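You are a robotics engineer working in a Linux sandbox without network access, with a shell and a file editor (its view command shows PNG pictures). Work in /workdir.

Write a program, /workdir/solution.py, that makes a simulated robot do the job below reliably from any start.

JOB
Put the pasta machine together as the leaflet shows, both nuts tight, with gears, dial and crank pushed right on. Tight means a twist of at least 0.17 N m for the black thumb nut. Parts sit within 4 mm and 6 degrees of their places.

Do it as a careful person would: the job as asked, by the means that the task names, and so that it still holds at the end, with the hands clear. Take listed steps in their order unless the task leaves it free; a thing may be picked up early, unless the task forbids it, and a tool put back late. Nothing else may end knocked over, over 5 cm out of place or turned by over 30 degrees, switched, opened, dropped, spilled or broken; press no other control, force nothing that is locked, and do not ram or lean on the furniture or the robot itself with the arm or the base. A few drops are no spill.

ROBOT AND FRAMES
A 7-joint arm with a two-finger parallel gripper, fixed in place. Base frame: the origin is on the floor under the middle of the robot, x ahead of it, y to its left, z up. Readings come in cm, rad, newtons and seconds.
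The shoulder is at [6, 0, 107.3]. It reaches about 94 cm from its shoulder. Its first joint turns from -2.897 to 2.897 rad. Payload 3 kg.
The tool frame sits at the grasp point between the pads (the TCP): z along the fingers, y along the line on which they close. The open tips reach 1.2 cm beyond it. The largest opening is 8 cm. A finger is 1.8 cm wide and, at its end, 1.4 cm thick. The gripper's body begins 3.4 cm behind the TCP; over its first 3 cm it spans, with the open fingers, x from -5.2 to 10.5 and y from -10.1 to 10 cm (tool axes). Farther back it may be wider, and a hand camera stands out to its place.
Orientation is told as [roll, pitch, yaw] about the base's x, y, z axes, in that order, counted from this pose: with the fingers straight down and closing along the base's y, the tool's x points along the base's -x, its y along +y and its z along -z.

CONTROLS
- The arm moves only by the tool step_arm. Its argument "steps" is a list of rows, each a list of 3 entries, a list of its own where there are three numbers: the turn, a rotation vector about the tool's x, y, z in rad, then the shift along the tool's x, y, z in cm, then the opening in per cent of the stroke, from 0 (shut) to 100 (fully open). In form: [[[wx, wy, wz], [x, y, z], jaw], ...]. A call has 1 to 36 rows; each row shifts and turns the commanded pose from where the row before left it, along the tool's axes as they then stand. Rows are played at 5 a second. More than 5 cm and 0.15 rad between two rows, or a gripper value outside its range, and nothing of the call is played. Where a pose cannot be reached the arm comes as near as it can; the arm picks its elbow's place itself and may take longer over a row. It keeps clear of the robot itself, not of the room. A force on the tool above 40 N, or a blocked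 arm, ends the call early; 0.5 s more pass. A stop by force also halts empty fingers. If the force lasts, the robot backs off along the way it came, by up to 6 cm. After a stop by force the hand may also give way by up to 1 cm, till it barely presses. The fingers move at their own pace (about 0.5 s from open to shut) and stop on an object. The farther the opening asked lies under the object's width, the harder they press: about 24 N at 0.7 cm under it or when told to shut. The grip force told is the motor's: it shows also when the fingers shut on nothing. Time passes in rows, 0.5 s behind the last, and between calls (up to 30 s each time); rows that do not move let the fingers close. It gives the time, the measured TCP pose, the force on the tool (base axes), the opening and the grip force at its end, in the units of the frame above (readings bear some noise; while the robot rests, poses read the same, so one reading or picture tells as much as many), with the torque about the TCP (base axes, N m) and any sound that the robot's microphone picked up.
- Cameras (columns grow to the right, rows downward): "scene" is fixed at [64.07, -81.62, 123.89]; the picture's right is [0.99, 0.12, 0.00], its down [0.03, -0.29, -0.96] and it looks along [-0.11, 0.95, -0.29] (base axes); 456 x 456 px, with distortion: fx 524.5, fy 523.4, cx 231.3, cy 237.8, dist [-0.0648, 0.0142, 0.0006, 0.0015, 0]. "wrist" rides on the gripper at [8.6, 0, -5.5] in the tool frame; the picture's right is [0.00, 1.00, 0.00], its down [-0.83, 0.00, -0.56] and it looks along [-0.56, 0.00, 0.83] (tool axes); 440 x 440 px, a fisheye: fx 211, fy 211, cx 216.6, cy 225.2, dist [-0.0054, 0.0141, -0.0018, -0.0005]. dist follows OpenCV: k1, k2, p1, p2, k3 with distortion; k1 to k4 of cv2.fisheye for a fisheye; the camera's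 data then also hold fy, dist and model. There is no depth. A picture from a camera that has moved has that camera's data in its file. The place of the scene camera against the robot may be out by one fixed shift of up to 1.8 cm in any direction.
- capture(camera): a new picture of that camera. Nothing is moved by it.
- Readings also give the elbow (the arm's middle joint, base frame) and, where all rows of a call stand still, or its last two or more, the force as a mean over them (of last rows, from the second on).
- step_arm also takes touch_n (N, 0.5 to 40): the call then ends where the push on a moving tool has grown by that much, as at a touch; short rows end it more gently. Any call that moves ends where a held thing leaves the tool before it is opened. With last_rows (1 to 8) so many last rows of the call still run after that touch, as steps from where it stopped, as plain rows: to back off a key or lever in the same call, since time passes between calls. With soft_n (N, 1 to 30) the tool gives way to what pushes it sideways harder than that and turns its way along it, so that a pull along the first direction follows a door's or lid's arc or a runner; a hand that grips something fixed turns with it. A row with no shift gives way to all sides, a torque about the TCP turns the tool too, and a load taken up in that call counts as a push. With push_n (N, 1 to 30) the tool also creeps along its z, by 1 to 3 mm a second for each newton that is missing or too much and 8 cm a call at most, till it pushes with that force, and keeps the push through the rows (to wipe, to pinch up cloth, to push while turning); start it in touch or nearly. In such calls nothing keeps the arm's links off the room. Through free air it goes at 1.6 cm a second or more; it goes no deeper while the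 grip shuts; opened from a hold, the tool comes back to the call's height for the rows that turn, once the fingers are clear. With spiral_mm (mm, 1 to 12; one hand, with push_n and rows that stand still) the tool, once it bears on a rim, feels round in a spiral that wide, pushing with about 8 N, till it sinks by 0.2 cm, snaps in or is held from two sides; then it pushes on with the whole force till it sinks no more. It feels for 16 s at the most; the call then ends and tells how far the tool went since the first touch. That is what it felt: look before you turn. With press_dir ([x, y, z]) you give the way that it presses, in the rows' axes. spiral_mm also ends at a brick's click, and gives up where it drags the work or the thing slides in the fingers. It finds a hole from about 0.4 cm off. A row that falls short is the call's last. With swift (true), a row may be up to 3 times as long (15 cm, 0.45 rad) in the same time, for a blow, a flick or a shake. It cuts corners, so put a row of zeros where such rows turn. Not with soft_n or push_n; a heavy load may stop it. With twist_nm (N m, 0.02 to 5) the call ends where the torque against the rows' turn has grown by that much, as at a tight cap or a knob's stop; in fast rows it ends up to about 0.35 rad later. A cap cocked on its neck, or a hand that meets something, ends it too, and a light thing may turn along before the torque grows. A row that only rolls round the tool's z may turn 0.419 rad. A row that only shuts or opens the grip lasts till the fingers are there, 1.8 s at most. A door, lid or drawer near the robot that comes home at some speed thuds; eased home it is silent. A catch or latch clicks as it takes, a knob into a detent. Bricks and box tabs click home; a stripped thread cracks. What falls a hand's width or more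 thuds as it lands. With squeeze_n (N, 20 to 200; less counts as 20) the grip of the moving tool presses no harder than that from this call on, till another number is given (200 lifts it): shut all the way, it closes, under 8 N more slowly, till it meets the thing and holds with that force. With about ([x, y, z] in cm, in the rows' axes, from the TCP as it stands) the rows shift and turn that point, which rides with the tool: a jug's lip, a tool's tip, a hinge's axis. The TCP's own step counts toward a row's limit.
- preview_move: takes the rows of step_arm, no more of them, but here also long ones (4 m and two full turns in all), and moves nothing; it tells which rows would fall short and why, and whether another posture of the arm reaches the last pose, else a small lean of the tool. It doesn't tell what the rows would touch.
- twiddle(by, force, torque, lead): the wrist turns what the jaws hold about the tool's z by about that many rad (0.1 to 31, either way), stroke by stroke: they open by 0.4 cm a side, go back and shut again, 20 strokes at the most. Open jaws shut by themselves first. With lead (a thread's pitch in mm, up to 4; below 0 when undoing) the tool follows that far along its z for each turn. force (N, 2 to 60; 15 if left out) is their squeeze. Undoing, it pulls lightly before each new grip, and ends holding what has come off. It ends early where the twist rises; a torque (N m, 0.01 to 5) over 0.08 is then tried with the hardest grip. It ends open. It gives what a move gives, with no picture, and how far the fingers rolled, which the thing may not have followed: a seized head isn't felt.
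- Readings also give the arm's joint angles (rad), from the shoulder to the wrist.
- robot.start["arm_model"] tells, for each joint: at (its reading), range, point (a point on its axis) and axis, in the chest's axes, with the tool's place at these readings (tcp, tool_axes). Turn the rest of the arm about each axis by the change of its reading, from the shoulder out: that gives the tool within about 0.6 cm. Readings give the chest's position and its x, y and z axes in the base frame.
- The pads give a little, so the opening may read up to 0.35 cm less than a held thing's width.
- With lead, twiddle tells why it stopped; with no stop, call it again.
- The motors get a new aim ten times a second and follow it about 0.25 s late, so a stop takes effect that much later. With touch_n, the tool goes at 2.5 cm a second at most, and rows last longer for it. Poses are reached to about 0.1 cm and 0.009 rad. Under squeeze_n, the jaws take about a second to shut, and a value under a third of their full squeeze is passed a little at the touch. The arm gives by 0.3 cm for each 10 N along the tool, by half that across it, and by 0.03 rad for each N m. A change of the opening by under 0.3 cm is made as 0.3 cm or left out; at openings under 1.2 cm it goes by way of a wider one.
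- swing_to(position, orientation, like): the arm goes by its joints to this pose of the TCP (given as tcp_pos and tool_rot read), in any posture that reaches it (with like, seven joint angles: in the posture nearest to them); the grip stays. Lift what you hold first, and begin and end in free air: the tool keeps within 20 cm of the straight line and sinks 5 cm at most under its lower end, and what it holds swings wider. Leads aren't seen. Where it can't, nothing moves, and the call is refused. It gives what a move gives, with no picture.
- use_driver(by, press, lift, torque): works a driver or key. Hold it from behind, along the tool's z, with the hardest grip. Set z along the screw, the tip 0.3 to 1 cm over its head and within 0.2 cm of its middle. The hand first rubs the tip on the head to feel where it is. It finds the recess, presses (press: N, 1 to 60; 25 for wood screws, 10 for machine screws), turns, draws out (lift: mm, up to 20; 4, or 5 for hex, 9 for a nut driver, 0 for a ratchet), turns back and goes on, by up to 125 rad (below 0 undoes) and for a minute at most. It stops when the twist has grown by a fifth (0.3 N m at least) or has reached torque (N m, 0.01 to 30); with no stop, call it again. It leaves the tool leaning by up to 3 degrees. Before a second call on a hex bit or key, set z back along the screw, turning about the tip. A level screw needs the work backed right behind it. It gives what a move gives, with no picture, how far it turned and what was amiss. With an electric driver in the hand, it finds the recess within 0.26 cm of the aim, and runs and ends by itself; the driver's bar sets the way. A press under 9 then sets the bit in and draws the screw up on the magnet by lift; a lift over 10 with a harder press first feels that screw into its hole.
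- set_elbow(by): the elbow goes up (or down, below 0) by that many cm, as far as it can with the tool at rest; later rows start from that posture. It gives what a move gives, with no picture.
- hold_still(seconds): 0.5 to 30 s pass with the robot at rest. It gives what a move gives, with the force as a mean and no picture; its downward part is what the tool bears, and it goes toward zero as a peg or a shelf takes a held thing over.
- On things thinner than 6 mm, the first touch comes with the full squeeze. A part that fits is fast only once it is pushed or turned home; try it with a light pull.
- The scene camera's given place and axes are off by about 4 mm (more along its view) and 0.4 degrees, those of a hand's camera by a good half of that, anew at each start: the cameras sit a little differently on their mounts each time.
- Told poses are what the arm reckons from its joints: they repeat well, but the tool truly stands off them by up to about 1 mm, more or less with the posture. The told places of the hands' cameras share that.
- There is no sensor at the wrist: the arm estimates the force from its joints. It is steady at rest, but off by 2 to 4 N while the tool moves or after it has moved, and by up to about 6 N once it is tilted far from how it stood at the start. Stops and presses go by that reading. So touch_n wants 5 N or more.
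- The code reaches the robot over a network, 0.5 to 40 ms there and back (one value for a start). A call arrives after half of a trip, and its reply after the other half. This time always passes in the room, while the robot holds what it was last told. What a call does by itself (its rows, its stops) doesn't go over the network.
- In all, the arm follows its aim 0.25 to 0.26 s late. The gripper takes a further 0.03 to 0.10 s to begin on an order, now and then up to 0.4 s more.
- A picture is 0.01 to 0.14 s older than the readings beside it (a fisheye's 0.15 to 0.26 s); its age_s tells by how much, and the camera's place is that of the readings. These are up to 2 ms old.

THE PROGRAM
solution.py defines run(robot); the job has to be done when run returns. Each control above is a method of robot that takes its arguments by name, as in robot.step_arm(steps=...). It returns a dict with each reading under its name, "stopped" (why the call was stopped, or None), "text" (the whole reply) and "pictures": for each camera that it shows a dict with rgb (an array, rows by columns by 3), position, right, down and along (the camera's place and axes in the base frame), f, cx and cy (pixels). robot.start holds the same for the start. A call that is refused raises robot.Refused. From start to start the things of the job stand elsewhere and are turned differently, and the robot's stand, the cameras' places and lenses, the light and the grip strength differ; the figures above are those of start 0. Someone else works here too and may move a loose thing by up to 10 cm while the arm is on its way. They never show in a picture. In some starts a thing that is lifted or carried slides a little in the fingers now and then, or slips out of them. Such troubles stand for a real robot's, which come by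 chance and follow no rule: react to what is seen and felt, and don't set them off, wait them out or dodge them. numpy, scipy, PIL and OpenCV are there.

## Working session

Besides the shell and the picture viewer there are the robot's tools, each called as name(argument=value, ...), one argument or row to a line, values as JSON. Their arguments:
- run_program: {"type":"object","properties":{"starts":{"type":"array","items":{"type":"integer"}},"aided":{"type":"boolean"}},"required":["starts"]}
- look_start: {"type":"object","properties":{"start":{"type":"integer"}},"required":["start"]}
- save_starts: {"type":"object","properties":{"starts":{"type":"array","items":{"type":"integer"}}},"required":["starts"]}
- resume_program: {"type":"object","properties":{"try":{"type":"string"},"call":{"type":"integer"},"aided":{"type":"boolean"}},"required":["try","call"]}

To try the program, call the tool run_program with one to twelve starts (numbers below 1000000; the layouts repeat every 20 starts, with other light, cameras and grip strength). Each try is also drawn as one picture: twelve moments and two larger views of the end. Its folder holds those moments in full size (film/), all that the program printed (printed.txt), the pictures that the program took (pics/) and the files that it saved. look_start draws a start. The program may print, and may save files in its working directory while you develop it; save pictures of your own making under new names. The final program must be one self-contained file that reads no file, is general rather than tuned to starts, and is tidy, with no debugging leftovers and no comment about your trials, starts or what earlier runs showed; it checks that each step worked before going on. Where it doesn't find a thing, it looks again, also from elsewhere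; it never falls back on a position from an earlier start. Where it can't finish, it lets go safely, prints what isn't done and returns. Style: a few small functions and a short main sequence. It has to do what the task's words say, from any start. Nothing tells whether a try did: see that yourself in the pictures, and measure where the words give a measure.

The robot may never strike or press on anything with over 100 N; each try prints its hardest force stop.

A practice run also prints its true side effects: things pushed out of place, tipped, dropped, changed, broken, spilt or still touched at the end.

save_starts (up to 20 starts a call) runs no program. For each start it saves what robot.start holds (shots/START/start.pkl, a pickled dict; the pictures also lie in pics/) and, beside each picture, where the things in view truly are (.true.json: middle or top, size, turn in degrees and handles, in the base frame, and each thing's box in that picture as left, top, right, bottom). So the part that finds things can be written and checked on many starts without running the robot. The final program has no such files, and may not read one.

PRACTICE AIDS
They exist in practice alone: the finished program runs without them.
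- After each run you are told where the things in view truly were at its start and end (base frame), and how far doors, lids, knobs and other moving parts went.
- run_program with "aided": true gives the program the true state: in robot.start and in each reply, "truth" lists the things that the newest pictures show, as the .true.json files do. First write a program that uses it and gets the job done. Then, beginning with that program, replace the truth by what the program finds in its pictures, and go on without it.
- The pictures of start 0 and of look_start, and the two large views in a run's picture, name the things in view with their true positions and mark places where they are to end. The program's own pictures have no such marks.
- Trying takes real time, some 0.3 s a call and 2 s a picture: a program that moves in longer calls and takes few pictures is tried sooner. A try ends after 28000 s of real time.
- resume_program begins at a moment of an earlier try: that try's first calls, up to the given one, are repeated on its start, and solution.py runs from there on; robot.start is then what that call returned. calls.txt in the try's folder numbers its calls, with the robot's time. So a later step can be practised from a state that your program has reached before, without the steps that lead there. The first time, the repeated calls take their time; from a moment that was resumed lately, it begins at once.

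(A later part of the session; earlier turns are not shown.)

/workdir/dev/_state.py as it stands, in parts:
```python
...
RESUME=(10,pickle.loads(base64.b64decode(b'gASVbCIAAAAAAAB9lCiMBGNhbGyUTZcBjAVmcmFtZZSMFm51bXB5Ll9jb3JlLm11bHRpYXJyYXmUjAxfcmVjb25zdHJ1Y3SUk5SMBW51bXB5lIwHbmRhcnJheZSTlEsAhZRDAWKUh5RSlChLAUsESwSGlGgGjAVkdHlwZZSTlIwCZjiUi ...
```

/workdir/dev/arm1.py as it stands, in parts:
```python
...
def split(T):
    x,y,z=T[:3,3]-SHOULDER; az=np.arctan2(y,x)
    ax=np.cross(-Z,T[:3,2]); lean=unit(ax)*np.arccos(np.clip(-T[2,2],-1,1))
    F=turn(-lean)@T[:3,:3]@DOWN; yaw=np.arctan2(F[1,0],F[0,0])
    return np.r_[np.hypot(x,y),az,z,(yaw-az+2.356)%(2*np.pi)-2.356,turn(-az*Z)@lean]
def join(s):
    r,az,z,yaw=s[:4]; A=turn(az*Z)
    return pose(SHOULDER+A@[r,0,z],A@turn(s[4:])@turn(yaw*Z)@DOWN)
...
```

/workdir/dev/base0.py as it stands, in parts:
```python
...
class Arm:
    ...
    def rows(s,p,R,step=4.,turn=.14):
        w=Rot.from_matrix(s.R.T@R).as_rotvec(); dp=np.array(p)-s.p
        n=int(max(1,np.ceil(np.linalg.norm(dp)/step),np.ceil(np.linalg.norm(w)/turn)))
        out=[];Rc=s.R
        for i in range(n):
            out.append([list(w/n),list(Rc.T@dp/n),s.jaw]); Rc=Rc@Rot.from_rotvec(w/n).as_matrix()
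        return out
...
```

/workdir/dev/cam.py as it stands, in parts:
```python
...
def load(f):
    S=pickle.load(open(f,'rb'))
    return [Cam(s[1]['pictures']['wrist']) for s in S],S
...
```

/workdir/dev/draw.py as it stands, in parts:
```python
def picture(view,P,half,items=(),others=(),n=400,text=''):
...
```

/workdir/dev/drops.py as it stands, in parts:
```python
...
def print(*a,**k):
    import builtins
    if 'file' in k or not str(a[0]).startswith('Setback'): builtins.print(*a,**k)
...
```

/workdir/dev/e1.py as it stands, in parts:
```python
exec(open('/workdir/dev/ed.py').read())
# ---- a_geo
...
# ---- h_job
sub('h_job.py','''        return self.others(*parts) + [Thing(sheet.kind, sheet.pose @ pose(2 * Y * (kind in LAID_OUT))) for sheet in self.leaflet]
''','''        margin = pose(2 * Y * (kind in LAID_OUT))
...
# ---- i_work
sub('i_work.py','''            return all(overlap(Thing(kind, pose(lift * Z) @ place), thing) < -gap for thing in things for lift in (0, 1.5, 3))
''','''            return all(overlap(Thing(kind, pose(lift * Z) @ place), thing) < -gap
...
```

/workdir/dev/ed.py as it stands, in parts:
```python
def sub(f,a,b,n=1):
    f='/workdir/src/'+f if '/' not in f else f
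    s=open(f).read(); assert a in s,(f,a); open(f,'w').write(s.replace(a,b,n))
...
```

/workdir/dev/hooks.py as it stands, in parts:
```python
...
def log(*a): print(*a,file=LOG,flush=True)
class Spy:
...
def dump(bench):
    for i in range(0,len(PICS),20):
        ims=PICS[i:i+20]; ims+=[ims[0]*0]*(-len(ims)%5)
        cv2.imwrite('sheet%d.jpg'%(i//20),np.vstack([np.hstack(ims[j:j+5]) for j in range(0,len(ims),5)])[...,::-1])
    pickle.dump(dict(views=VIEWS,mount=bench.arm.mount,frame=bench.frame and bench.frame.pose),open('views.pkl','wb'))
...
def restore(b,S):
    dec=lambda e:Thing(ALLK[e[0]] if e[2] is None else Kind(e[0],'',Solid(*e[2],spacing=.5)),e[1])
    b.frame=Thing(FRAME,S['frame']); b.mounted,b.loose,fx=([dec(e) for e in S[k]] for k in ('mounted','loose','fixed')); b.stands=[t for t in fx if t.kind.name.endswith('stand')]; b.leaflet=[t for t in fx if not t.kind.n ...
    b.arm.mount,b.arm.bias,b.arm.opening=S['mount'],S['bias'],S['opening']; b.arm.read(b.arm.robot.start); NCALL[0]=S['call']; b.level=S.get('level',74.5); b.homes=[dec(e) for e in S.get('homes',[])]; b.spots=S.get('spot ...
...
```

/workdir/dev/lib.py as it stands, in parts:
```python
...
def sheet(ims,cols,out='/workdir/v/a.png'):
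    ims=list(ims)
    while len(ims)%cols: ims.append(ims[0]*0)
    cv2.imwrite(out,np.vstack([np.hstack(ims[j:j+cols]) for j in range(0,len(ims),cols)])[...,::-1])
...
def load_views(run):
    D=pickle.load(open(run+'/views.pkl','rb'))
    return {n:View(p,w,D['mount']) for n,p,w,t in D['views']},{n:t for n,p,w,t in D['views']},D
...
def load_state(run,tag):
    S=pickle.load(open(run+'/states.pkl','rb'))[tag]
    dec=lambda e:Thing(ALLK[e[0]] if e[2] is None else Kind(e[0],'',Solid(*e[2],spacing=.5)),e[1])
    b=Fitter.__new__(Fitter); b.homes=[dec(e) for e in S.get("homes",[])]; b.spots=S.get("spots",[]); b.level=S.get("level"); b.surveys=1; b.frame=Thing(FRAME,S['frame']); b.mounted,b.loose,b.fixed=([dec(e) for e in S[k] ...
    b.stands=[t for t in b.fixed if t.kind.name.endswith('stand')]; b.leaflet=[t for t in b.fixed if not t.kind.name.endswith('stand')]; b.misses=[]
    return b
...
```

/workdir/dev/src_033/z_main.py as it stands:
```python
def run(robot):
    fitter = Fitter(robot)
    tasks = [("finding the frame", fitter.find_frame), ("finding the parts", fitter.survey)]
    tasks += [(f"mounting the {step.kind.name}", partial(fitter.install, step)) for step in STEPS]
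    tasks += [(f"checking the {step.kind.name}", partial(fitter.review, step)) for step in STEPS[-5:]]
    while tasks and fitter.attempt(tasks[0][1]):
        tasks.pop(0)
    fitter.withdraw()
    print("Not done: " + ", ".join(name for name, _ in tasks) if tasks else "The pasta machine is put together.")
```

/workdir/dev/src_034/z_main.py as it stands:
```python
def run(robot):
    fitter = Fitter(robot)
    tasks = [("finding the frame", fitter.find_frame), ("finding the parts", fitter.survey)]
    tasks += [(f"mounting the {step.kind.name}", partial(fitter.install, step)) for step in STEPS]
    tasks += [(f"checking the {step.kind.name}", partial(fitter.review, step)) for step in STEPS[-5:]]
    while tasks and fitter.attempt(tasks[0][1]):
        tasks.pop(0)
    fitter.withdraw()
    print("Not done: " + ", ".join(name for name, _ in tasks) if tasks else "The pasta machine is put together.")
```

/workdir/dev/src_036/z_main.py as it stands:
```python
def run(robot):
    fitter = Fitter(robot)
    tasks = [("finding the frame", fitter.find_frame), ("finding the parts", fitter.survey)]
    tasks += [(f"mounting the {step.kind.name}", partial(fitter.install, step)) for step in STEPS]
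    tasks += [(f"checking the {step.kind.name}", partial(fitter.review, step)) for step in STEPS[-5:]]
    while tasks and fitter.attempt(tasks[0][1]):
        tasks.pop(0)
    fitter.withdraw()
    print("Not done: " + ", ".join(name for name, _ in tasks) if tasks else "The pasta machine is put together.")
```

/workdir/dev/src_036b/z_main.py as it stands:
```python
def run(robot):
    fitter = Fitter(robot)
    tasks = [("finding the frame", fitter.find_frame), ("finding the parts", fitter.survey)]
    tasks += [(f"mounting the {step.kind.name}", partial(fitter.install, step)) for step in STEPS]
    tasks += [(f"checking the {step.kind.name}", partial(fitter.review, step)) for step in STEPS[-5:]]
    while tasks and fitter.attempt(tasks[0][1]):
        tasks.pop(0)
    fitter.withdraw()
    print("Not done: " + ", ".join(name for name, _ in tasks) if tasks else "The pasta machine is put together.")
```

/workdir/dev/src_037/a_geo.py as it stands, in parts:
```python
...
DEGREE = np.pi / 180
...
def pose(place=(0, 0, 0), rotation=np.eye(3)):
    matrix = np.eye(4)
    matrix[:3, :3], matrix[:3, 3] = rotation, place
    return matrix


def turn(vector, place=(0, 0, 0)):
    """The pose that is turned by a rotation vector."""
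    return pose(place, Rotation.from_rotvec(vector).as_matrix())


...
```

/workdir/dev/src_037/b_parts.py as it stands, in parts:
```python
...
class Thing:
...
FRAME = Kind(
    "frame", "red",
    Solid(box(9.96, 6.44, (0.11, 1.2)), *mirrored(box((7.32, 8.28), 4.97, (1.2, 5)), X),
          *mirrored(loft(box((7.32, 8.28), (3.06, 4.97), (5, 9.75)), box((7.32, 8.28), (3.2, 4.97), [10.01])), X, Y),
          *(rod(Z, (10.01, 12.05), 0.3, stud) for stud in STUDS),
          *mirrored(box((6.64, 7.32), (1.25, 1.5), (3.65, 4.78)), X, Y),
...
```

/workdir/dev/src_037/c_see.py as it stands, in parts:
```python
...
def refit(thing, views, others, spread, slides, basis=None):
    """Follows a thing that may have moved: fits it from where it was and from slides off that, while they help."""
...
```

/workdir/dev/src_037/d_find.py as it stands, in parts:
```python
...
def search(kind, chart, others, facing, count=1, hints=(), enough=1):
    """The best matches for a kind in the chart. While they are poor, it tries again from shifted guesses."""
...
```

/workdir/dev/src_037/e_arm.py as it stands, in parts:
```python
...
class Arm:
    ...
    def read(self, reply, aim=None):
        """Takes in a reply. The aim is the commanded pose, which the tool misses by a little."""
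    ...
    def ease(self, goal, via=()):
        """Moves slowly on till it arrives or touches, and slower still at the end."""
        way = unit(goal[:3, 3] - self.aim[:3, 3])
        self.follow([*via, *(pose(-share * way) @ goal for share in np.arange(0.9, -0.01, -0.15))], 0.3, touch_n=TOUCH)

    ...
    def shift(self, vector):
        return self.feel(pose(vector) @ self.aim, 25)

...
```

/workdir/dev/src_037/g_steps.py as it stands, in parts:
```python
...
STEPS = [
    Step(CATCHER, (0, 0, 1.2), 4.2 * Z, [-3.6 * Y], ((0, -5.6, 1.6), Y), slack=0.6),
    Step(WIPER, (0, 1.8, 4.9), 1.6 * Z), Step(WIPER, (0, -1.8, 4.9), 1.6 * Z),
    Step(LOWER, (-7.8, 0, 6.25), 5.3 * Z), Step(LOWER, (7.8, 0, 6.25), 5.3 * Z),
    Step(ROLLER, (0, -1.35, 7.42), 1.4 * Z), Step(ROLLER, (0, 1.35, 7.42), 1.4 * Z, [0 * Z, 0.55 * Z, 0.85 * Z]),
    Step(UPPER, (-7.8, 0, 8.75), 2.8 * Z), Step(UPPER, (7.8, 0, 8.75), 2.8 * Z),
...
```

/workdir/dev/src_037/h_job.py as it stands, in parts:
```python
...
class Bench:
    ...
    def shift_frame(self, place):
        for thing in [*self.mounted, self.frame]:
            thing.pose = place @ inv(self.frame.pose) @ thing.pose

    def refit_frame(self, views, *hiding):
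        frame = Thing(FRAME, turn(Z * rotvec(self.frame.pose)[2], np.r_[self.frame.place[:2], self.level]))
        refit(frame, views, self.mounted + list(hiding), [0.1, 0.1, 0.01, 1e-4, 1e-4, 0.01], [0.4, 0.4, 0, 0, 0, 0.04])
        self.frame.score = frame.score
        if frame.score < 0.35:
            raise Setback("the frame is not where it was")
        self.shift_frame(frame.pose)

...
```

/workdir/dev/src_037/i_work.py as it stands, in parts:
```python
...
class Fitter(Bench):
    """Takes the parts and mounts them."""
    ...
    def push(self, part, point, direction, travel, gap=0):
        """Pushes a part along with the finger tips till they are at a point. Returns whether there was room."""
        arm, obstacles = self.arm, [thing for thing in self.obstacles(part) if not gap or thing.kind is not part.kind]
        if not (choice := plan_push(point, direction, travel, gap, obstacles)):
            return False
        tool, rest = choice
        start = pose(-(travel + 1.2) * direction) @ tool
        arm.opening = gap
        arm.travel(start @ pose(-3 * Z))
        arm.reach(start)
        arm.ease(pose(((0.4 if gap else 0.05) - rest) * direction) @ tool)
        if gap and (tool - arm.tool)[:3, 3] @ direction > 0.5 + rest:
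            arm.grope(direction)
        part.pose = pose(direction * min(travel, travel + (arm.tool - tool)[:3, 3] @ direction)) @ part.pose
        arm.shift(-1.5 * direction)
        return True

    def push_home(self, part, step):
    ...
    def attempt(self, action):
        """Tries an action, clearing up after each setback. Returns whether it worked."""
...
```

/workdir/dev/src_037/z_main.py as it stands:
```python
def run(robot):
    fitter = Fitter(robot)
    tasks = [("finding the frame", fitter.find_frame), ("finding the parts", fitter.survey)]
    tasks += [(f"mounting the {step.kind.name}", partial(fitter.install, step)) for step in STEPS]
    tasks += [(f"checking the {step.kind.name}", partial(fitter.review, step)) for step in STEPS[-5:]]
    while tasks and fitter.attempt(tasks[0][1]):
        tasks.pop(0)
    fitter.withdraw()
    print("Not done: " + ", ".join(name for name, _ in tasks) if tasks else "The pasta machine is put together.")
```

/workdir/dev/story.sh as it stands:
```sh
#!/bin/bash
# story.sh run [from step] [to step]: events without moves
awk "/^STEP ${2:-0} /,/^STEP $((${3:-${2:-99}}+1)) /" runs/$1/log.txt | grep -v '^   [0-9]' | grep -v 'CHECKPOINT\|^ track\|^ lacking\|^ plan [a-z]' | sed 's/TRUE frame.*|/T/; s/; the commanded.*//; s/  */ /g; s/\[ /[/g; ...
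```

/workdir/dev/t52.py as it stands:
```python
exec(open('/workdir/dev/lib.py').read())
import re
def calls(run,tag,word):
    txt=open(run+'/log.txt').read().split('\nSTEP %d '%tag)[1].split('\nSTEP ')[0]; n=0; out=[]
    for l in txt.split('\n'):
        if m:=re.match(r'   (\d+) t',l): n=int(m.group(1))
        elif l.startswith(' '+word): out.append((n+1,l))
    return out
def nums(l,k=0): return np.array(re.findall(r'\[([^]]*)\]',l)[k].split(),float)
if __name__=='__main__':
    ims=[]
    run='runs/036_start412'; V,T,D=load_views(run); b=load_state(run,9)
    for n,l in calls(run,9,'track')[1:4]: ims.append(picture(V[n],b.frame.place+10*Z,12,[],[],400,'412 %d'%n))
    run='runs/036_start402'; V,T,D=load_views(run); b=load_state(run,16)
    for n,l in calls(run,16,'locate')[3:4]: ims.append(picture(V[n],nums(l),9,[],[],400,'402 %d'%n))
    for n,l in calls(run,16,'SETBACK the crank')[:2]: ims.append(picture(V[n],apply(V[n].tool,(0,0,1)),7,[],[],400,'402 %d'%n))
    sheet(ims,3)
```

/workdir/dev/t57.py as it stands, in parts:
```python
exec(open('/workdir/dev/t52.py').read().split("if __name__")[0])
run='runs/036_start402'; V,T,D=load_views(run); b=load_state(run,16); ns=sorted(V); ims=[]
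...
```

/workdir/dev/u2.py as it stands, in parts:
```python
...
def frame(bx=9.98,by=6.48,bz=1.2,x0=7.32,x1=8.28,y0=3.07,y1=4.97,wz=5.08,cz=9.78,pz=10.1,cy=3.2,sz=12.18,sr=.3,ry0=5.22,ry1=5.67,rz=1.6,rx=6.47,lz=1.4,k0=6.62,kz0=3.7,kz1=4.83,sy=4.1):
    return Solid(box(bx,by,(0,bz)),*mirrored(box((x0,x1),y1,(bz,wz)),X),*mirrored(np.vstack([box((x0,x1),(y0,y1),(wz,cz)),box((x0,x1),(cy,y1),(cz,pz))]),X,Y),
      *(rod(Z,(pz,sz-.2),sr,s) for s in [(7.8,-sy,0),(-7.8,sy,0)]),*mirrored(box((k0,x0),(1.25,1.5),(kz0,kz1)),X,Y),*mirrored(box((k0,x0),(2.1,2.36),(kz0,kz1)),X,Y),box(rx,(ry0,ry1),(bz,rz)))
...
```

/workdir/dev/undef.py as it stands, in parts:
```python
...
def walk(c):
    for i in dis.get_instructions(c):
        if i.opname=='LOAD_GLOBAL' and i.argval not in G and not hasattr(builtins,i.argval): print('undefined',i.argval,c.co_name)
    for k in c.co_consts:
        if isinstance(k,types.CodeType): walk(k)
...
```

View /workdir/runs/037_start512/film.png

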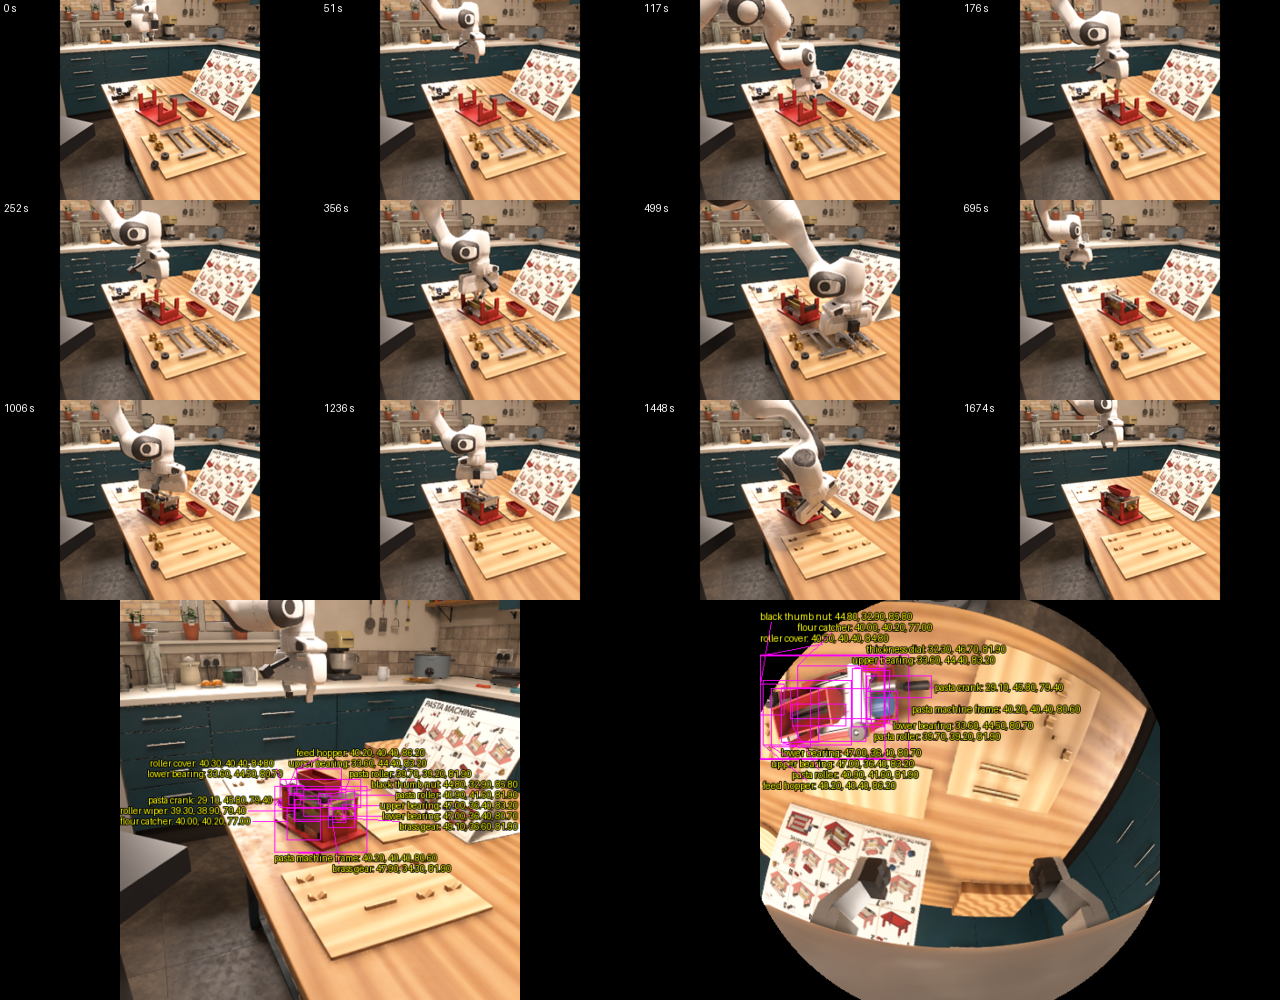

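```bash
cd /workdir; cat > dev/e2.py <<'E'
exec(open('/workdir/dev/ed.py').read())
sub('i_work.py','''        arm.ease(pose(((0.4 if gap else 0.05) - rest) * direction) @ tool)''','''        arm.ease(pose((0.4 - rest) * direction) @ tool)''')
sub('i_work.py','''        arm.shift(-1.5 * direction)
''','''        arm.shift(-1.5 * direction)
        arm.shift(4 * Z)
''')
sub('h_job.py','''        refit(frame, views, self.mounted + list(hiding), [0.1, 0.1, 0.01, 1e-4, 1e-4, 0.01], [0.4, 0.4, 0, 0, 0, 0.04])
''','''        for slide in (0.4, 0.9):
            if frame.score < 0.55:
                refit(frame, views, self.mounted + list(hiding), [0.1, 0.1, 0.01, 1e-4, 1e-4, 0.01],
                      [slide, slide, 0, 0, 0, slide / 10])
''')
E
python3 dev/e2.py
cat > dev/t58.py <<'E'
exec(open('/workdir/dev/t52.py').read().split("if __name__")[0])
import sys
for run in sorted(glob.glob('runs/03[467]_*')):
    txt=open(run+'/log.txt').read(); rows=[]; step=None; n=0; prev=None; V=None; lastn=None
    for l in txt.split('\n'):
        if l.startswith('STEP'): step=int(l.split()[1])
        if m:=re.match(r'   (\d+) t',l): n=int(m.group(1))
        if l.startswith(' INSPECT'):
            m=re.search(r'sc (\S+) (\S+) \[([^]]*)\]',l); rows.append((step,'I',n+1,float(m.group(2)),np.array(m.group(3).split(),float),l))
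        if l.startswith(' track'): rows.append((step,'T',n+1,float(l.split()[-1]),nums(l,3),l))
    for i,(step,kind,n,sc,place,l) in enumerate(rows):
        if sc>=.5: continue
        if V is None: V,T,D=load_views(run); ns=sorted(V)
        if n not in V: continue
        b=load_state(run,step); b.frame.pose=b.frame.pose.copy(); 
        later=[r for r in rows[i:] if r[3]>.65][:1]
        k=ns.index(n); second=kind=='I' or (rows[i-1][1]=='T' and rows[i-1][2]==ns[k-1] and nums(l)[2]!=0 and n-ns[k-1]<=3)
        views=[V[j] for j in ns[k-second:k+1]]
        hid=[]
        if kind=='T':
            K=(STEPS+STEPS[-5:])[step].kind; hid=[Thing(K,b.frame.pose@turn(nums(l,1)*DEGREE,nums(l)))]
        b.shift_frame(pose(place-b.frame.place)@b.frame.pose)
        try: b.refit_frame(views,*hid); res='%.2f %s'%(b.frame.score,(b.frame.place-place)[:2].round(2))
        except Setback: res='SETBACK %.2f'%b.frame.score
        print(run[5:],step,kind,len(views),sc,'->',res,'| later',(later[0][4]-place)[:2].round(2) if later else '',flush=True)
E
timeout 560 python3 dev/t58.py
```

```text
034_start303 9 T 2 0.48 -> 0.45 [-0.04 -0.05] | later [0.08 0.07]
034_start304 9 T 2 0.45 -> 0.42 [-0.01 -0.01] | later [0.02 0.08]
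034_start308 9 T 2 0.47 -> 0.48 [-0. -0.] | later [0.03 0.06]
034_start315 13 I 2 0.45 -> 0.67 [0.17 0.07] | later [0.17 0.05]
036_start402 9 T 2 0.45 -> 0.42 [-0.01  0.04] | later [0.08 0.03]
036_start406 13 T 1 0.47 -> 0.47 [-0.08  0.07] | later [-0.01  0.  ]
036_start406 13 T 2 0.46 -> 0.46 [-0.01  0.01] | later [ 0.   -0.03]
036_start406 15 T 1 0.4 -> 0.74 [ 0.24 -0.45] | later [ 0.05 -0.35]
036_start406 15 T 2 0.44 -> 0.62 [ 0.21 -0.45] | later [ 0.06 -0.37]
036_start406 15 T 1 0.38 -> 0.74 [ 0.29 -0.53] | later [ 0.11 -0.4 ]
036_start406 15 T 2 0.41 -> 0.59 [ 0.25 -0.47] | later [ 0.09 -0.4 ]
036_start406 15 T 1 0.42 -> 0.66 [ 0.28 -0.52] | later [ 0.11 -0.42]
036_start406 15 T 2 0.41 -> 0.62 [ 0.24 -0.48] | later [ 0.1  -0.39]
036_start407 3 I 2 0.46 -> 0.47 [-0.06 -0.04] | later [-0.11 -0.27]
036_start412 9 T 2 0.48 -> 0.43 [-0.01  0.  ] | later [-0.01 -0.01]
036_start412 9 T 2 0.41 -> 0.42 [-0.03 -0.05] | later [ 0.   -0.03]
036_start412 9 T 2 0.49 -> 0.49 [0.01 0.  ] | later [0.04 0.  ]
037_start502 0 I 2 0.36 -> 0.85 [0.36 0.91] | later [0.36 0.89]
037_start502 1 T 1 0.43 -> 0.82 [0.39 0.87] | later [0.38 0.85]
037_start502 1 T 2 0.39 -> 0.80 [0.38 0.86] | later [0.35 0.84]
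037_start502 1 I 2 0.36 -> 0.83 [0.36 0.88] | later [0.37 0.88]
037_start502 2 T 1 0.48 -> 0.78 [0.32 0.75] | later [0.32 0.77]
037_start502 2 T 2 0.42 -> 0.72 [0.31 0.77] | later [0.3  0.75]
037_start502 2 I 2 0.36 -> 0.85 [0.31 0.8 ] | later [0.31 0.78]
037_start510 9 T 2 0.28 -> SETBACK 0.28 | later [0.03 0.04]
037_start510 11 T 1 0.42 -> 0.59 [-0.51 -0.34] | later [ 0.02 -0.1 ]
037_start512 0 I 2 0.38 -> 0.71 [0.58 0.99] | later [0.57 1.05]
037_start512 1 T 1 0.45 -> 0.82 [0.57 0.98] | later [0.58 1.01]
037_start512 1 T 2 0.37 -> 0.70 [0.56 0.96] | later [0.58 1.  ]
037_start512 1 I 2 0.37 -> 0.56 [0.55 0.93] | later [0.6  1.01]
037_start512 9 T 2 0.31 -> SETBACK 0.31 | later [0.03 0.03]
```

```bash
cd /workdir; awk '/^STEP 10 /,/^STEP 14 /' runs/037_start510/log.txt | grep 'track\|INSPECT\|lacking\|STEP\|spiral' | cut -c1-170; cat > dev/t59.py <<'E'
exec(open('/workdir/dev/t52.py').read().split("if __name__")[0])
run='runs/037_start510'; V,T,D=load_views(run); ims=[]
n,l=calls(run,11,'track')[0]
for dx in ((0,0,0),(-.51,-.34,0)):
    b=load_state(run,11); b.shift_frame(pose(nums(l,3)-b.frame.place+dx)@b.frame.pose)
    ims.append(picture(V[n],b.frame.place+8*Z,14,[(FRAME.shape,b.frame.pose)],b.mounted,600,str(dx)))
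sheet(ims,2)
E
python3 dev/t59.py
```

```text
STEP 10 thumb nut real 1672 cpu 245
 track thumb nut [ 7.92 -4.3  15.51] [ 0.  -0.1 -0.1] hold [-0.02  0.    0.62] frame [41.72 35.39 74.46] sc 0.73 0.57
 track thumb nut [ 7.81 -4.19 13.15] [ 0.  -0.1 -0.1] hold [-0.03  0.    0.62] frame [41.73 35.41 74.46] sc 0.66 0.67
 lacking 0.60
 lacking 0.60
 INSPECT thumb nut off [ 0.06 -0.04  0.59] [ 0.1 -0.1 -0.1] sc 0.83 0.77 [41.65 35.45 74.46] 
 INSPECT thumb nut off [ 0.09 -0.04 -0.01] [0. 0. 5.] sc 0.73 0.73 [41.67 35.44 74.46] 
STEP 11 thumb nut real 2219 cpu 253
 track thumb nut [-7.91  4.04 15.26] [ 0.  -0.2 -0.1] hold [0.23 0.   0.93] frame [41.65 35.37 74.46] sc 0.59 0.42
 track thumb nut [-7.82  4.13 13.22] [ 0.  -0.2 -0. ] hold [0.21 0.   0.91] frame [41.67 35.31 74.46] sc 0.46 0.54
 lacking 0.72
 lacking 0.72
 INSPECT thumb nut off [-0.05  0.01  0.62] [-0.1  0.2 -0. ] sc 0.67 0.72 [41.67 35.27 74.46] 
 INSPECT thumb nut off [-0.06 -0.01 -0.03] [-0.1  0.   5.1] sc 0.78 0.73 [41.68 35.29 74.46] 
STEP 12 hopper real 2839 cpu 272
 track hopper [ 0.09 -0.08 15.13] [-0.2 -0.  -0. ] hold [0.   0.03 1.57] frame [41.67 35.3  74.46] sc 0.70 0.92
 track hopper [-0.02 -0.04 12.77] [-0.1 -0.   0.1] hold [0.01 0.03 1.56] frame [41.68 35.31 74.46] sc 0.70 0.88
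 lacking 0.09
 lacking 0.09
 INSPECT hopper off [-0.03 -0.02  0.06] [-0.   0.1 -0.1] sc 0.63 0.80 [41.68 35.37 74.46] 
STEP 13 gear real 2935 cpu 280
 track gear [14.81  1.13  8.24] [0.1 0.  0. ] hold [-1.21 -0.    0.89] frame [41.75 35.44 74.46] sc 0.47 0.54
 track gear [12.49  1.34  7.41] [0.1 0.  0.2] hold [-1.22 -0.    0.88] frame [41.75 35.45 74.46] sc 0.50 0.51
 lacking 2.19
   479 t1511 3 spiral [47.48 26.67 82.75] F [  2.4  -9.1 -11.2] w 1.45 43.6  q [ 0.05  0.51  0.44  2.08  0.08  1.04 -1.5 ]
 lacking -0.39
 INSPECT gear off [-0.07 -0.05 -0.04] [ 3.3  0.1 -0.1] sc 0.63 0.70 [41.54 35.7  74.46] 
STEP 14 gear real 3156 cpu 301
```

View /workdir/v/a.png

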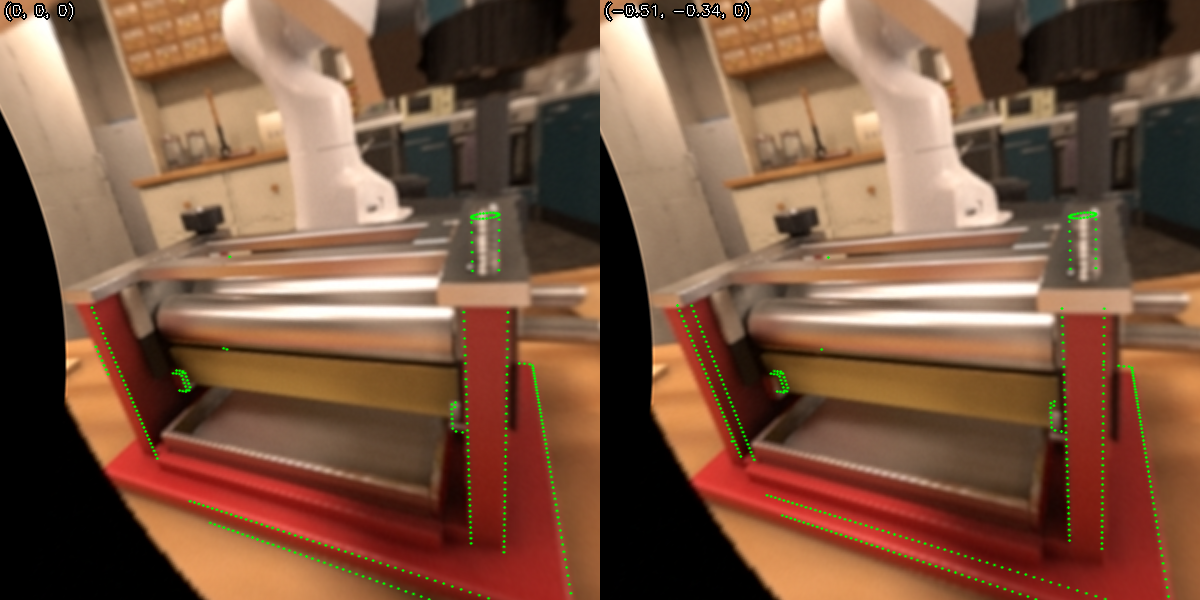

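```bash
cd /workdir; cat > dev/e3.py <<'E'
exec(open('/workdir/dev/ed.py').read())
sub('h_job.py','''    def refit_frame(self, views, *hiding):
''','''    def refit_frame(self, views, *hiding):
        """Follows small moves of the frame, and larger ones if two views show them."""
''')
sub('h_job.py','for slide in (0.4, 0.9):','for slide in (0.4, 0.9)[:len(views)]:')
E
python3 dev/e3.py
cat > dev/x9.py <<'E'
def run(robot):
    b=Fitter(Spy(robot)); restore(b,RESUME[1])
    for i in range(RESUME[0],RESUME[0]+1):
        log('STEP',i); assert b.attempt(partial(b.install,STEPS[i]))
    dump(b); print(''.join(l[:150]+'\n' for l in open('log.txt').read().split('\n')[-16:] if 'INSP' in l or ' 8 [' in l or ' 25 [' in l))
E
dev/resume.sh runs/037_start512 0 dev/x9.py; for s in 502 510 507; do python3 -c "
import pickle;print($s,pickle.load(open('runs/037_start$s/states.pkl','rb'))[0]['call'])"; done
```

```text
502 32
510 32
507 32call 32
```

resume_program(
  try="037_start512",
  call=32,
)

```text
start 512: the program ran to its end; ended at 207 s after 50 calls; force stops 0; side effects: none; picture: runs/038_start512/film.png
truly, at the start (base frame, cm): pasta machine frame middle [39.7, 39.4, 80.6], turned -30.0 degrees; lower bearing middle [11.7, 54.5, 76.5], turned -44.0 degrees; upper bearing middle [-2.7, 62.2, 76.5], turned 59.0 degrees; roller wiper middle [22.6, 68.4, 76.4], turned -44.0 degrees; pasta roller middle [65.2, 24.6, 76.9], turned -133.0 degrees; brass gear middle [47.6, 17.4, 76.9], turned 132.0 degrees; lower bearing middle [11.5, 48.7, 76.5], turned -35.0 degrees; upper bearing middle [20.5, 53.3, 76.5], turned -160.0 degrees; roller wiper middle [26.0, 71.9, 76.4], turned -44.0 degrees; pasta roller middle [69.4, 28.8, 76.9], turned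 -133.0 degrees; brass gear middle [51.8, 13.2, 76.9], turned 132.0 degrees; thickness dial middle [5.4, 58.6, 77.2], turned 133.0 degrees; pasta crank middle [10.5, 66.7, 76.9], turned -134.0 degrees; roller cover middle [57.7, 20.0, 76.4], turned -45.0 degrees; feed hopper middle [56.2, 47.7, 77.2], turned -45.0 degrees; flour catcher middle [44.5, 59.4, 76.6], turned -45.0 degrees
truly, at the end (base frame, cm): pasta machine frame middle [39.7, 39.4, 80.6], turned -30.0 degrees; lower bearing middle [11.7, 54.5, 76.5], turned -44.0 degrees; upper bearing middle [-2.7, 62.2, 76.5], turned 59.0 degrees; roller wiper middle [22.6, 68.4, 76.4], turned -44.0 degrees; pasta roller middle [65.2, 24.6, 76.9], turned -133.0 degrees; brass gear middle [47.6, 17.4, 76.9], turned 132.0 degrees; lower bearing middle [11.5, 48.7, 76.5], turned -35.0 degrees; upper bearing middle [20.5, 53.3, 76.5], turned -160.0 degrees; roller wiper middle [26.0, 71.9, 76.4], turned -44.0 degrees; pasta roller middle [69.4, 28.8, 76.9], turned -133.0 degrees; brass gear middle [51.8, 13.2, 76.9], turned 132.0 degrees; thickness dial middle [5.4, 58.6, 77.2], turned 133.0 degrees; pasta crank middle [10.5, 66.7, 76.9], turned -134.0 degrees; roller cover middle [57.7, 20.0, 76.4], turned -45.0 degrees; feed hopper middle [56.2, 47.7, 77.2], turned -45.0 degrees; flour catcher middle [39.6, 39.1, 77.0], turned -30.0 degrees
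   66 t169 7 8 [34.53 31.93 81.71] F [ 1.9 -0.2 -0.6] w 1.46 0.1  q [ 0.34  0.24  0.43  2.6  -0.96  0.35 -0.96]
 INSPECT flour catcher off [-0.09 -3.59 -0.14] [1.9 2.4 1.4] sc 0.74 0.75 [39.76 39.41 74.53] 
   72 t186 12 8 [33.79 29.19 81.14] F [1.  0.3 0.8] w 0.0 28.2  q [ 0.14  0.23  0.58  2.69 -0.46  0.28 -1.48]
   73 t188 6 8 [33.78 29.12 78.12] F [1.7 0.5 1.9] w 0.0 28.2  q [ 0.26  0.33  0.41  2.65 -0.64  0.22 -1.34]
   74 t193 23 8 [36.29 33.42 78.12] F [ 1.1 -1.3  0.7] w 0.0 27.9 stopped in row 22: the force on the tool changed by as much as was ask q [ 0.28  0.4
   75 t194 4 25 [35.57 32.18 78.14] F [ 1.  -1.1  0.3] w 0.0 28.6  q [ 0.27  0.39  0.44  2.55 -0.61  0.29 -1.34]
   76 t197 6 25 [35.62 32.18 82.12] F [ 0.8 -1.9  1. ] w 0.0 28.1  q [ 0.15  0.27  0.6   2.58 -0.43  0.36 -1.48]
 INSPECT flour catcher off [-0.06  0.01 -0.13] [1.3 2.2 0.9] sc 0.59 0.84 [39.76 39.41 74.53]
```

```bash
cd /workdir; cut -c1-170 runs/038_start512/log.txt | head -50; echo; awk '/^STEP 0 /,/^STEP 1 /' runs/037_start512/log.txt | cut -c1-150 | head -24
```

```text
STEP 0
 plan flour catcher w 0.75 tcp in part [-0.08 -5.22  1.79] picktilt 15 room 0.56 lean [-15.  -0.] cam [1. 0.] end [ 0.  -3.6  1.2]
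   33 t100 19  [48.19 51.99 91.89] F [ 0.2 -0.3  0.4] w 8.0 0.0  q [ 0.52  0.57  0.43  1.72 -0.28  0.91  0.06]
   35 t102 9  [40.53 65.41 91.66] F [ 0.5 -1.4  0.5] w 8.0 0.0  q [ 0.79  0.81  0.41  1.33 -0.33  1.07  0.26]
 locate flour catcher [44.86 59.56 75.32] sc 0.94 tilt 0.0
   37 t108 9  [48.24 51.99 91.61] F [0.7 1.5 1.1] w 8.0 0.0  q [ 0.53  0.58  0.41  1.72 -0.28  0.91  0.06]
   39 t110 9  [40.58 65.37 91.49] F [ 0.9 -1.4  0.7] w 8.0 0.1  q [ 0.8   0.81  0.4   1.32 -0.33  1.07  0.25]
 locate flour catcher [44.85 59.56 75.31] sc 0.89 tilt 0.0
 plan flour catcher w 0.75 tcp in part [-0.08 -5.22  1.79] picktilt 15 room 0.48 lean [-15.  -0.] cam [1. 0.] end [ 0.  -3.6  1.2]
   41 t118 18  [40.41 56.66 91.2 ] F [ 0.4  0.4 -0.8] w 1.72 0.1  q [ 0.64  0.64  0.53  1.66 -0.63  1.1  -0.92]
   42 t123 13 8 [40.35 56.61 80.96] F [1.8 0.3 0.9] w 1.72 0.1  q [ 0.69  0.81  0.45  1.64 -0.73  0.96 -0.83]
   44 t125 5 8 [40.92 56.12 78.12] F [ 1.  -0.1  0.1] w 1.72 0.0  q [ 0.69  0.85  0.43  1.64 -0.75  0.91 -0.82]
   45 t126 4 8 [41.18 56.   77.17] F [ 1.7 -1.2  1.4] w 1.72 0.0 stopped in row 3: the force on the tool changed by as much as was aske q [ 0.7   0.87  0.42  1.63 -0.76  
   46 t127 3 25 [41.17 55.99 77.29] F [ 2.1 -1.   0.2] w 1.72 0.1  q [ 0.7   0.87  0.42  1.64 -0.76  0.89 -0.81]
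   47 t129 5  [41.17 56.   77.29] F [ 1.7 -0.9  0.4] w 0.87 41.4  q [ 0.7   0.86  0.42  1.64 -0.76  0.89 -0.81]
   48 t131 5 25 [41.17 56.02 80.3 ] F [ 0.1  0.3 -0.7] w 0.87 41.3  q [ 0.68  0.81  0.44  1.66 -0.73  0.93 -0.84]
   49 t136 20  [35.14 31.79 91.83] F [ 0.8  0.  -0.5] w 0.87 41.2  q [ 0.31 -0.1   0.58  2.63 -0.38  0.58 -1.41]
   50 t140 10 8 [35.14 31.77 84.28] F [-0.2 -0.8 -1. ] w 0.87 41.1  q [ 0.3   0.16  0.52  2.6  -0.8   0.47 -1.07]
 track flour catcher [-0.22 -3.66  7.63] [-0.1  0.1 -0.2] hold [-0.68 -5.22  2.05] frame [39.73 39.42 74.53] sc 0.73 0.81
   52 t142 5 8 [35.35 31.72 82.04] F [ 1.  -0.9 -1.8] w 0.87 41.2  q [ 0.32  0.24  0.47  2.57 -0.93  0.46 -0.97]
 track flour catcher [-0.02 -3.6   5.36] [-0.2  0.1 -0.1] hold [-0.67 -5.21  2.05] frame [39.72 39.42 74.53] sc 0.74 0.76
   54 t143 3 8 [35.36 31.72 82.05] F [ 1.  -0.9 -1.9] w 0.87 40.9  q [ 0.32  0.24  0.47  2.57 -0.93  0.46 -0.97]
   55 t145 21 8 [35.43 31.75 81.08] F [ 1.  -0.8  0.6] w 0.87 41.2 stopped in row 6: the force on the tool changed by as much as was aske q [ 0.34  0.28  0.45  2.55 -1.  
 lacking 3.23
   56 t150 3 spiral [35.36 31.73 79.32] F [ 0.6 -1.8 -0.8] w 0.86 40.7 stopped in row 3: it sank and bears again, or is held from two sides;  q [ 0.46  0.32  0.34  2.53 -
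 lacking 2.06
 lacking 2.06
   57 t152 6 25 [35.42 31.77 82.4 ] F [ 0.5  0.7 -1.4] w 0.86 40.7  q [ 0.43  0.22  0.38  2.58 -1.25  0.44 -0.63]
   58 t154 4 8 [35.37 31.69 84.36] F [ 1.3  0.1 -2.2] w 0.86 41.4  q [ 0.34  0.16  0.47  2.6  -0.79  0.46 -1.09]
 track flour catcher [-0.02 -3.59  7.7 ] [-0.   0.1  0. ] hold [-0.7  -5.21  2.07] frame [39.72 39.44 74.53] sc 0.60 0.82
   60 t156 5 8 [35.4  31.67 82.06] F [ 0.1 -0.6 -0.8] w 0.86 40.9  q [ 0.37  0.24  0.43  2.57 -0.92  0.45 -0.98]
 track flour catcher [ 0.02 -3.62  5.41] [-0.   0.1 -0. ] hold [-0.7  -5.21  2.08] frame [39.73 39.43 74.53] sc 0.57 0.80
   62 t157 3 8 [35.4  31.67 82.06] F [ 0.2 -0.7 -0.9] w 0.86 41.2  q [ 0.37  0.24  0.43  2.57 -0.92  0.45 -0.98]
   63 t159 21 8 [35.45 31.75 80.71] F [-0.2  0.2  0.8] w 0.86 40.8 stopped in row 7: the force on the tool changed by as much as was aske q [ 0.39  0.28  0.39  2.55 -1.01
 lacking 2.91
   64 t165 3 spiral [35.33 31.67 77.79] F [ 1.6 -1.2  1.9] w 0.86 41.2 stopped in row 3: it sank and bears again, or is held from two sides;  q [ 0.4   0.38  0.33  2.53 -
 lacking 0.22
   65 t166 5  [35.33 31.67 77.79] F [ 2.2 -0.9  0.9] w 1.46 0.1  q [ 0.4   0.38  0.33  2.53 -1.18  0.32 -0.79]
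   66 t169 7 8 [34.53 31.93 81.71] F [ 1.9 -0.2 -0.6] w 1.46 0.1  q [ 0.34  0.24  0.43  2.6  -0.96  0.35 -0.96]
   67 t174 20  [37.92 36.39 91.59] F [ 1.1 -1.3 -0.8] w 7.97 0.1  q [ 0.27  0.07  0.57  2.45 -0.07  0.63 -0.14]
   69 t176 8  [50.92 42.81 91.61] F [ 2.3 -0.1 -0.1] w 7.97 0.1  q [ 0.33  0.45  0.47  1.93 -0.27  0.82 -0.11]
 INSPECT flour catcher off [-0.09 -3.59 -0.14] [1.9 2.4 1.4] sc 0.74 0.75 [39.76 39.41 74.53] 
   71 t181 19  [33.77 29.17 90.87] F [ 1.2 -1.  -0.3] w 0.0 28.2  q [ 0.14 -0.17  0.7   2.71  0.2   0.56 -1.95]
   72 t186 12 8 [33.79 29.19 81.14] F [1.  0.3 0.8] w 0.0 28.2  q [ 0.14  0.23  0.58  2.69 -0.46  0.28 -1.48]
   73 t188 6 8 [33.78 29.12 78.12] F [1.7 0.5 1.9] w 0.0 28.2  q [ 0.26  0.33  0.41  2.65 -0.64  0.22 -1.34]
   74 t193 23 8 [36.29 33.42 78.12] F [ 1.1 -1.3  0.7] w 0.0 27.9 stopped in row 22: the force on the tool changed by as much as was ask q [ 0.28  0.41  0.44  2.5  -0.6  
   75 t194 4 25 [35.57 32.18 78.14] F [ 1.  -1.1  0.3] w 0.0 28.6  q [ 0.27  0.39  0.44  2.55 -0.61  0.29 -1.34]
   76 t197 6 25 [35.62 32.18 82.12] F [ 0.8 -1.9  1. ] w 0.0 28.1  q [ 0.15  0.27  0.6   2.58 -0.43  0.36 -1.48]
   77 t201 18  [37.99 36.34 91.47] F [ 1.3 -0.3  0.7] w 8.0 0.1  q [ 0.09  0.09  0.75  2.44 -0.11  0.64 -0.12]
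   79 t202 5  [37.96 36.36 95.86] F [ 1.   0.2 -0.1] w 8.0 0.0  q [ 0.08 -0.03  0.77  2.42  0.03  0.75 -0.21]

STEP 0 flour catcher real 593 cpu 100
 plan flour catcher w 0.75 tcp in part [-0.08 -5.22  1.79] picktilt 15 room 0.56 lean [-15.  -0.] cam [1. 0.] end [ 0.  -3.6  1.2]
   33 t100 19  [48.19 52.   91.91] F [-0.1  0.1  0.6] w 8.0 0.1  q [ 0.53  0.58  0.42  1.71 -0.29  0.92  0.07]
   35 t102 9  [40.57 65.4  91.63] F [ 0.6 -1.2  0.7] w 8.0 0.0  q [ 0.79  0.81  0.41  1.32 -0.34  1.08  0.26]
 locate flour catcher [44.87 59.58 75.33] sc 0.97 tilt 0.0
 plan flour catcher w 0.75 tcp in part [-0.08 -5.22  1.79] picktilt 15 room 0.48 lean [-15.  -0.] cam [1. 0.] end [ 0.  -3.6  1.2]
   37 t110 18  [40.38 56.7  91.17] F [1.1 0.7 0.7] w 1.72 0.1  q [ 0.64  0.64  0.54  1.65 -0.64  1.1  -0.91]
   38 t115 13 8 [40.39 56.67 80.9 ] F [1.  0.  0.8] w 1.72 0.1  q [ 0.69  0.81  0.46  1.64 -0.73  0.96 -0.83]
   40 t117 5 8 [40.86 56.23 78.17] F [ 1.1 -0.3 -0.7] w 1.72 0.1  q [ 0.69  0.85  0.44  1.64 -0.76  0.91 -0.81]
   41 t118 4 8 [41.11 56.01 77.16] F [-1.4 -1.4  5.9] w 1.69 0.0  q [ 0.69  0.87  0.43  1.64 -0.77  0.89 -0.81]
   42 t120 5  [41.15 56.06 77.19] F [-0.1  0.   6.3] w 0.87 40.9  q [ 0.69  0.87  0.43  1.63 -0.77  0.89 -0.81]
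   43 t122 6 25 [41.12 55.95 80.01] F [ 1.  -0.2 -1.1] w 0.87 41.3  q [ 0.68  0.81  0.45  1.66 -0.74  0.93 -0.83]
   44 t127 20  [35.22 31.77 91.62] F [ 1.   0.5 -2.2] w 0.87 40.7  q [ 0.29 -0.09  0.59  2.63 -0.38  0.58 -1.41]
   45 t130 10 8 [35.18 31.77 84.14] F [ 1.6  0.4 -0.2] w 0.87 40.9  q [ 0.29  0.17  0.53  2.6  -0.81  0.47 -1.06]
 track flour catcher [-0.14 -3.63  7.62] [-0.  -0.1 -0.1] hold [-0.57 -5.2   1.95] frame [39.72 39.43 74.53] sc 0.68 0.80
   47 t133 5 8 [35.33 31.73 81.85] F [1.6 0.1 0.2] w 0.87 40.9  q [ 0.26  0.26  0.53  2.56 -0.96  0.47 -0.95]
 track flour catcher [ 0.05 -3.6   5.34] [-0.  -0.  -0.3] hold [-0.56 -5.19  1.95] frame [39.71 39.42 74.53] sc 0.64 0.79
   49 t134 3 8 [35.31 31.71 81.93] F [1.9 0.4 0.1] w 0.87 41.3  q [ 0.26  0.26  0.53  2.56 -0.96  0.47 -0.95]
   50 t139 21 8 [35.37 31.79 77.87] F [ 1.4 -0.4  0.7] w 0.87 41.2 stopped in row 19: the force on the tool changed by as much as was ask q [ 0.34  0.
 lacking 0.20
 lacking 0.20
   51 t140 5  [35.42 31.72 77.87] F [ 0.5 -0.3 -0.2] w 1.47 0.0  q [ 0.33  0.39  0.44  2.5  -1.16  0.45 -0.79]
   52 t143 7 8 [34.47 32.23 81.67] F [ 0.7 -0.5  0.1] w 1.47 0.0  q [ 0.29  0.26  0.53  2.56 -0.97  0.47 -0.92]
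   53 t147 19  [38.07 36.39 91.47] F [ 0.8 -1.2  1. ] w 7.98 0.1  q [ 0.22  0.09  0.63  2.44 -0.08  0.65 -0.14]
```

```bash
cd /workdir; dev/story.sh 037_start507 1 1; dev/story.sh 037_start507 12 12; dev/story.sh 037_start516 1 1; dev/story.sh 037_start500 13 13; dev/build.sh src/z_main.py; python3 - <<'E'
import ast,re,collections
s=open('/workdir/solution.py').read(); t=ast.parse(s)
words=collections.Counter(re.findall(r'\w+',s))
for n in ast.walk(t):
    if isinstance(n,(ast.FunctionDef,ast.ClassDef)) and words[n.name]<2: print('unused def',n.name)
    if isinstance(n,ast.Name) and isinstance(n.ctx,ast.Store) and words[n.id]<2: print('unused',n.id)
    if isinstance(n,ast.alias) and words[n.asname or n.name]<2: print('unused import',n.name)
    if isinstance(n,ast.arg) and words[n.arg]<2: print('unused arg',n.arg)
print(sorted(((n.end_lineno-n.lineno+1,n.name) for n in ast.walk(t) if isinstance(n,ast.FunctionDef)),reverse=True)[:8],len(s.split('\n')),max(map(len,s.split('\n'))))
E
```

```text
STEP 1 wiper
 locate wiper [36.06 68.77 76.4 ] sc 0.78 tilt 0.0
 SETBACK the wiper has moved
 locate wiper [39.78 72.81 76.38] sc 0.93 tilt 0.0
 INSPECT wiper off [-0.08 0.01 0.19] [0.2 -0.4 -0.1] sc 0.84 0.73 [53.54 40.51 74.44] 
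STEP 2 wiper
STEP 12 hopper
 locate hopper [70.38 47.71 77.16] sc 0.81 tilt 0.0
 SETBACK the hopper has moved
 locate hopper [61.92 52.71 77.18] sc 0.94 tilt 0.0
 INSPECT hopper off [-0.01 -0.03 0.07] [-0.1 0.3 -0.2] sc 0.66 0.73 [53.5 40.44 74.43] 
STEP 13 gear
STEP 1 wiper
 locate wiper [31.39 58.9 76.36] sc 0.83 tilt 0.0
 SETBACK the wiper has moved
 locate wiper [34.79 62.56 76.37] sc 0.90 tilt 0.0
 INSPECT wiper off [-0.19 0. 0.07] [0.3 0.1 0.3] sc 0.70 0.83 [53.27 29.93 74.56] 
STEP 2 wiper
STEP 13 gear
 locate gear [56.27 18.69 76.92] sc 0.98 tilt 0.0
 SETBACK the part has slipped out of the fingers
 locate gear [55.39 27.29 75.73] sc 0.64 tilt 0.0
 locate gear [55.32 26.77 76.9 ] sc 0.63 tilt 0.0
 INSPECT gear off [0.23 0.04 -0.01] [0.1 0. 0. ] sc 0.07 0.77 [43.87 44.87 74.6 ] 
 SETBACK the gear is not seated
 INSPECT gear off [0.26 -0. -0.03] [0.1 0. -0. ] sc 0.07 0.87 [43.88 44.86 74.6 ] 
 locate gear [62.05 36.77 75.81] sc 0.75 tilt 0.0
 INSPECT gear off [1.47 0.01 -0.03] [-0.2 0. -0.1] sc 0.65 0.83 [43.88 44.89 74.6 ] 
 INSPECT gear off [-0.11 0. -0.03] [-0.2 0. 0. ] sc 0.68 0.85 [43.88 44.89 74.6 ] 
STEP 14 gear
unused def run
unused def __getitem__
[(26, 'take'), (23, 'settle'), (23, 'insert'), (21, 'guesses'), (20, 'stand_up'), (20, 'fit'), (20, 'berths'), (19, 'plan')] 1535 120
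```

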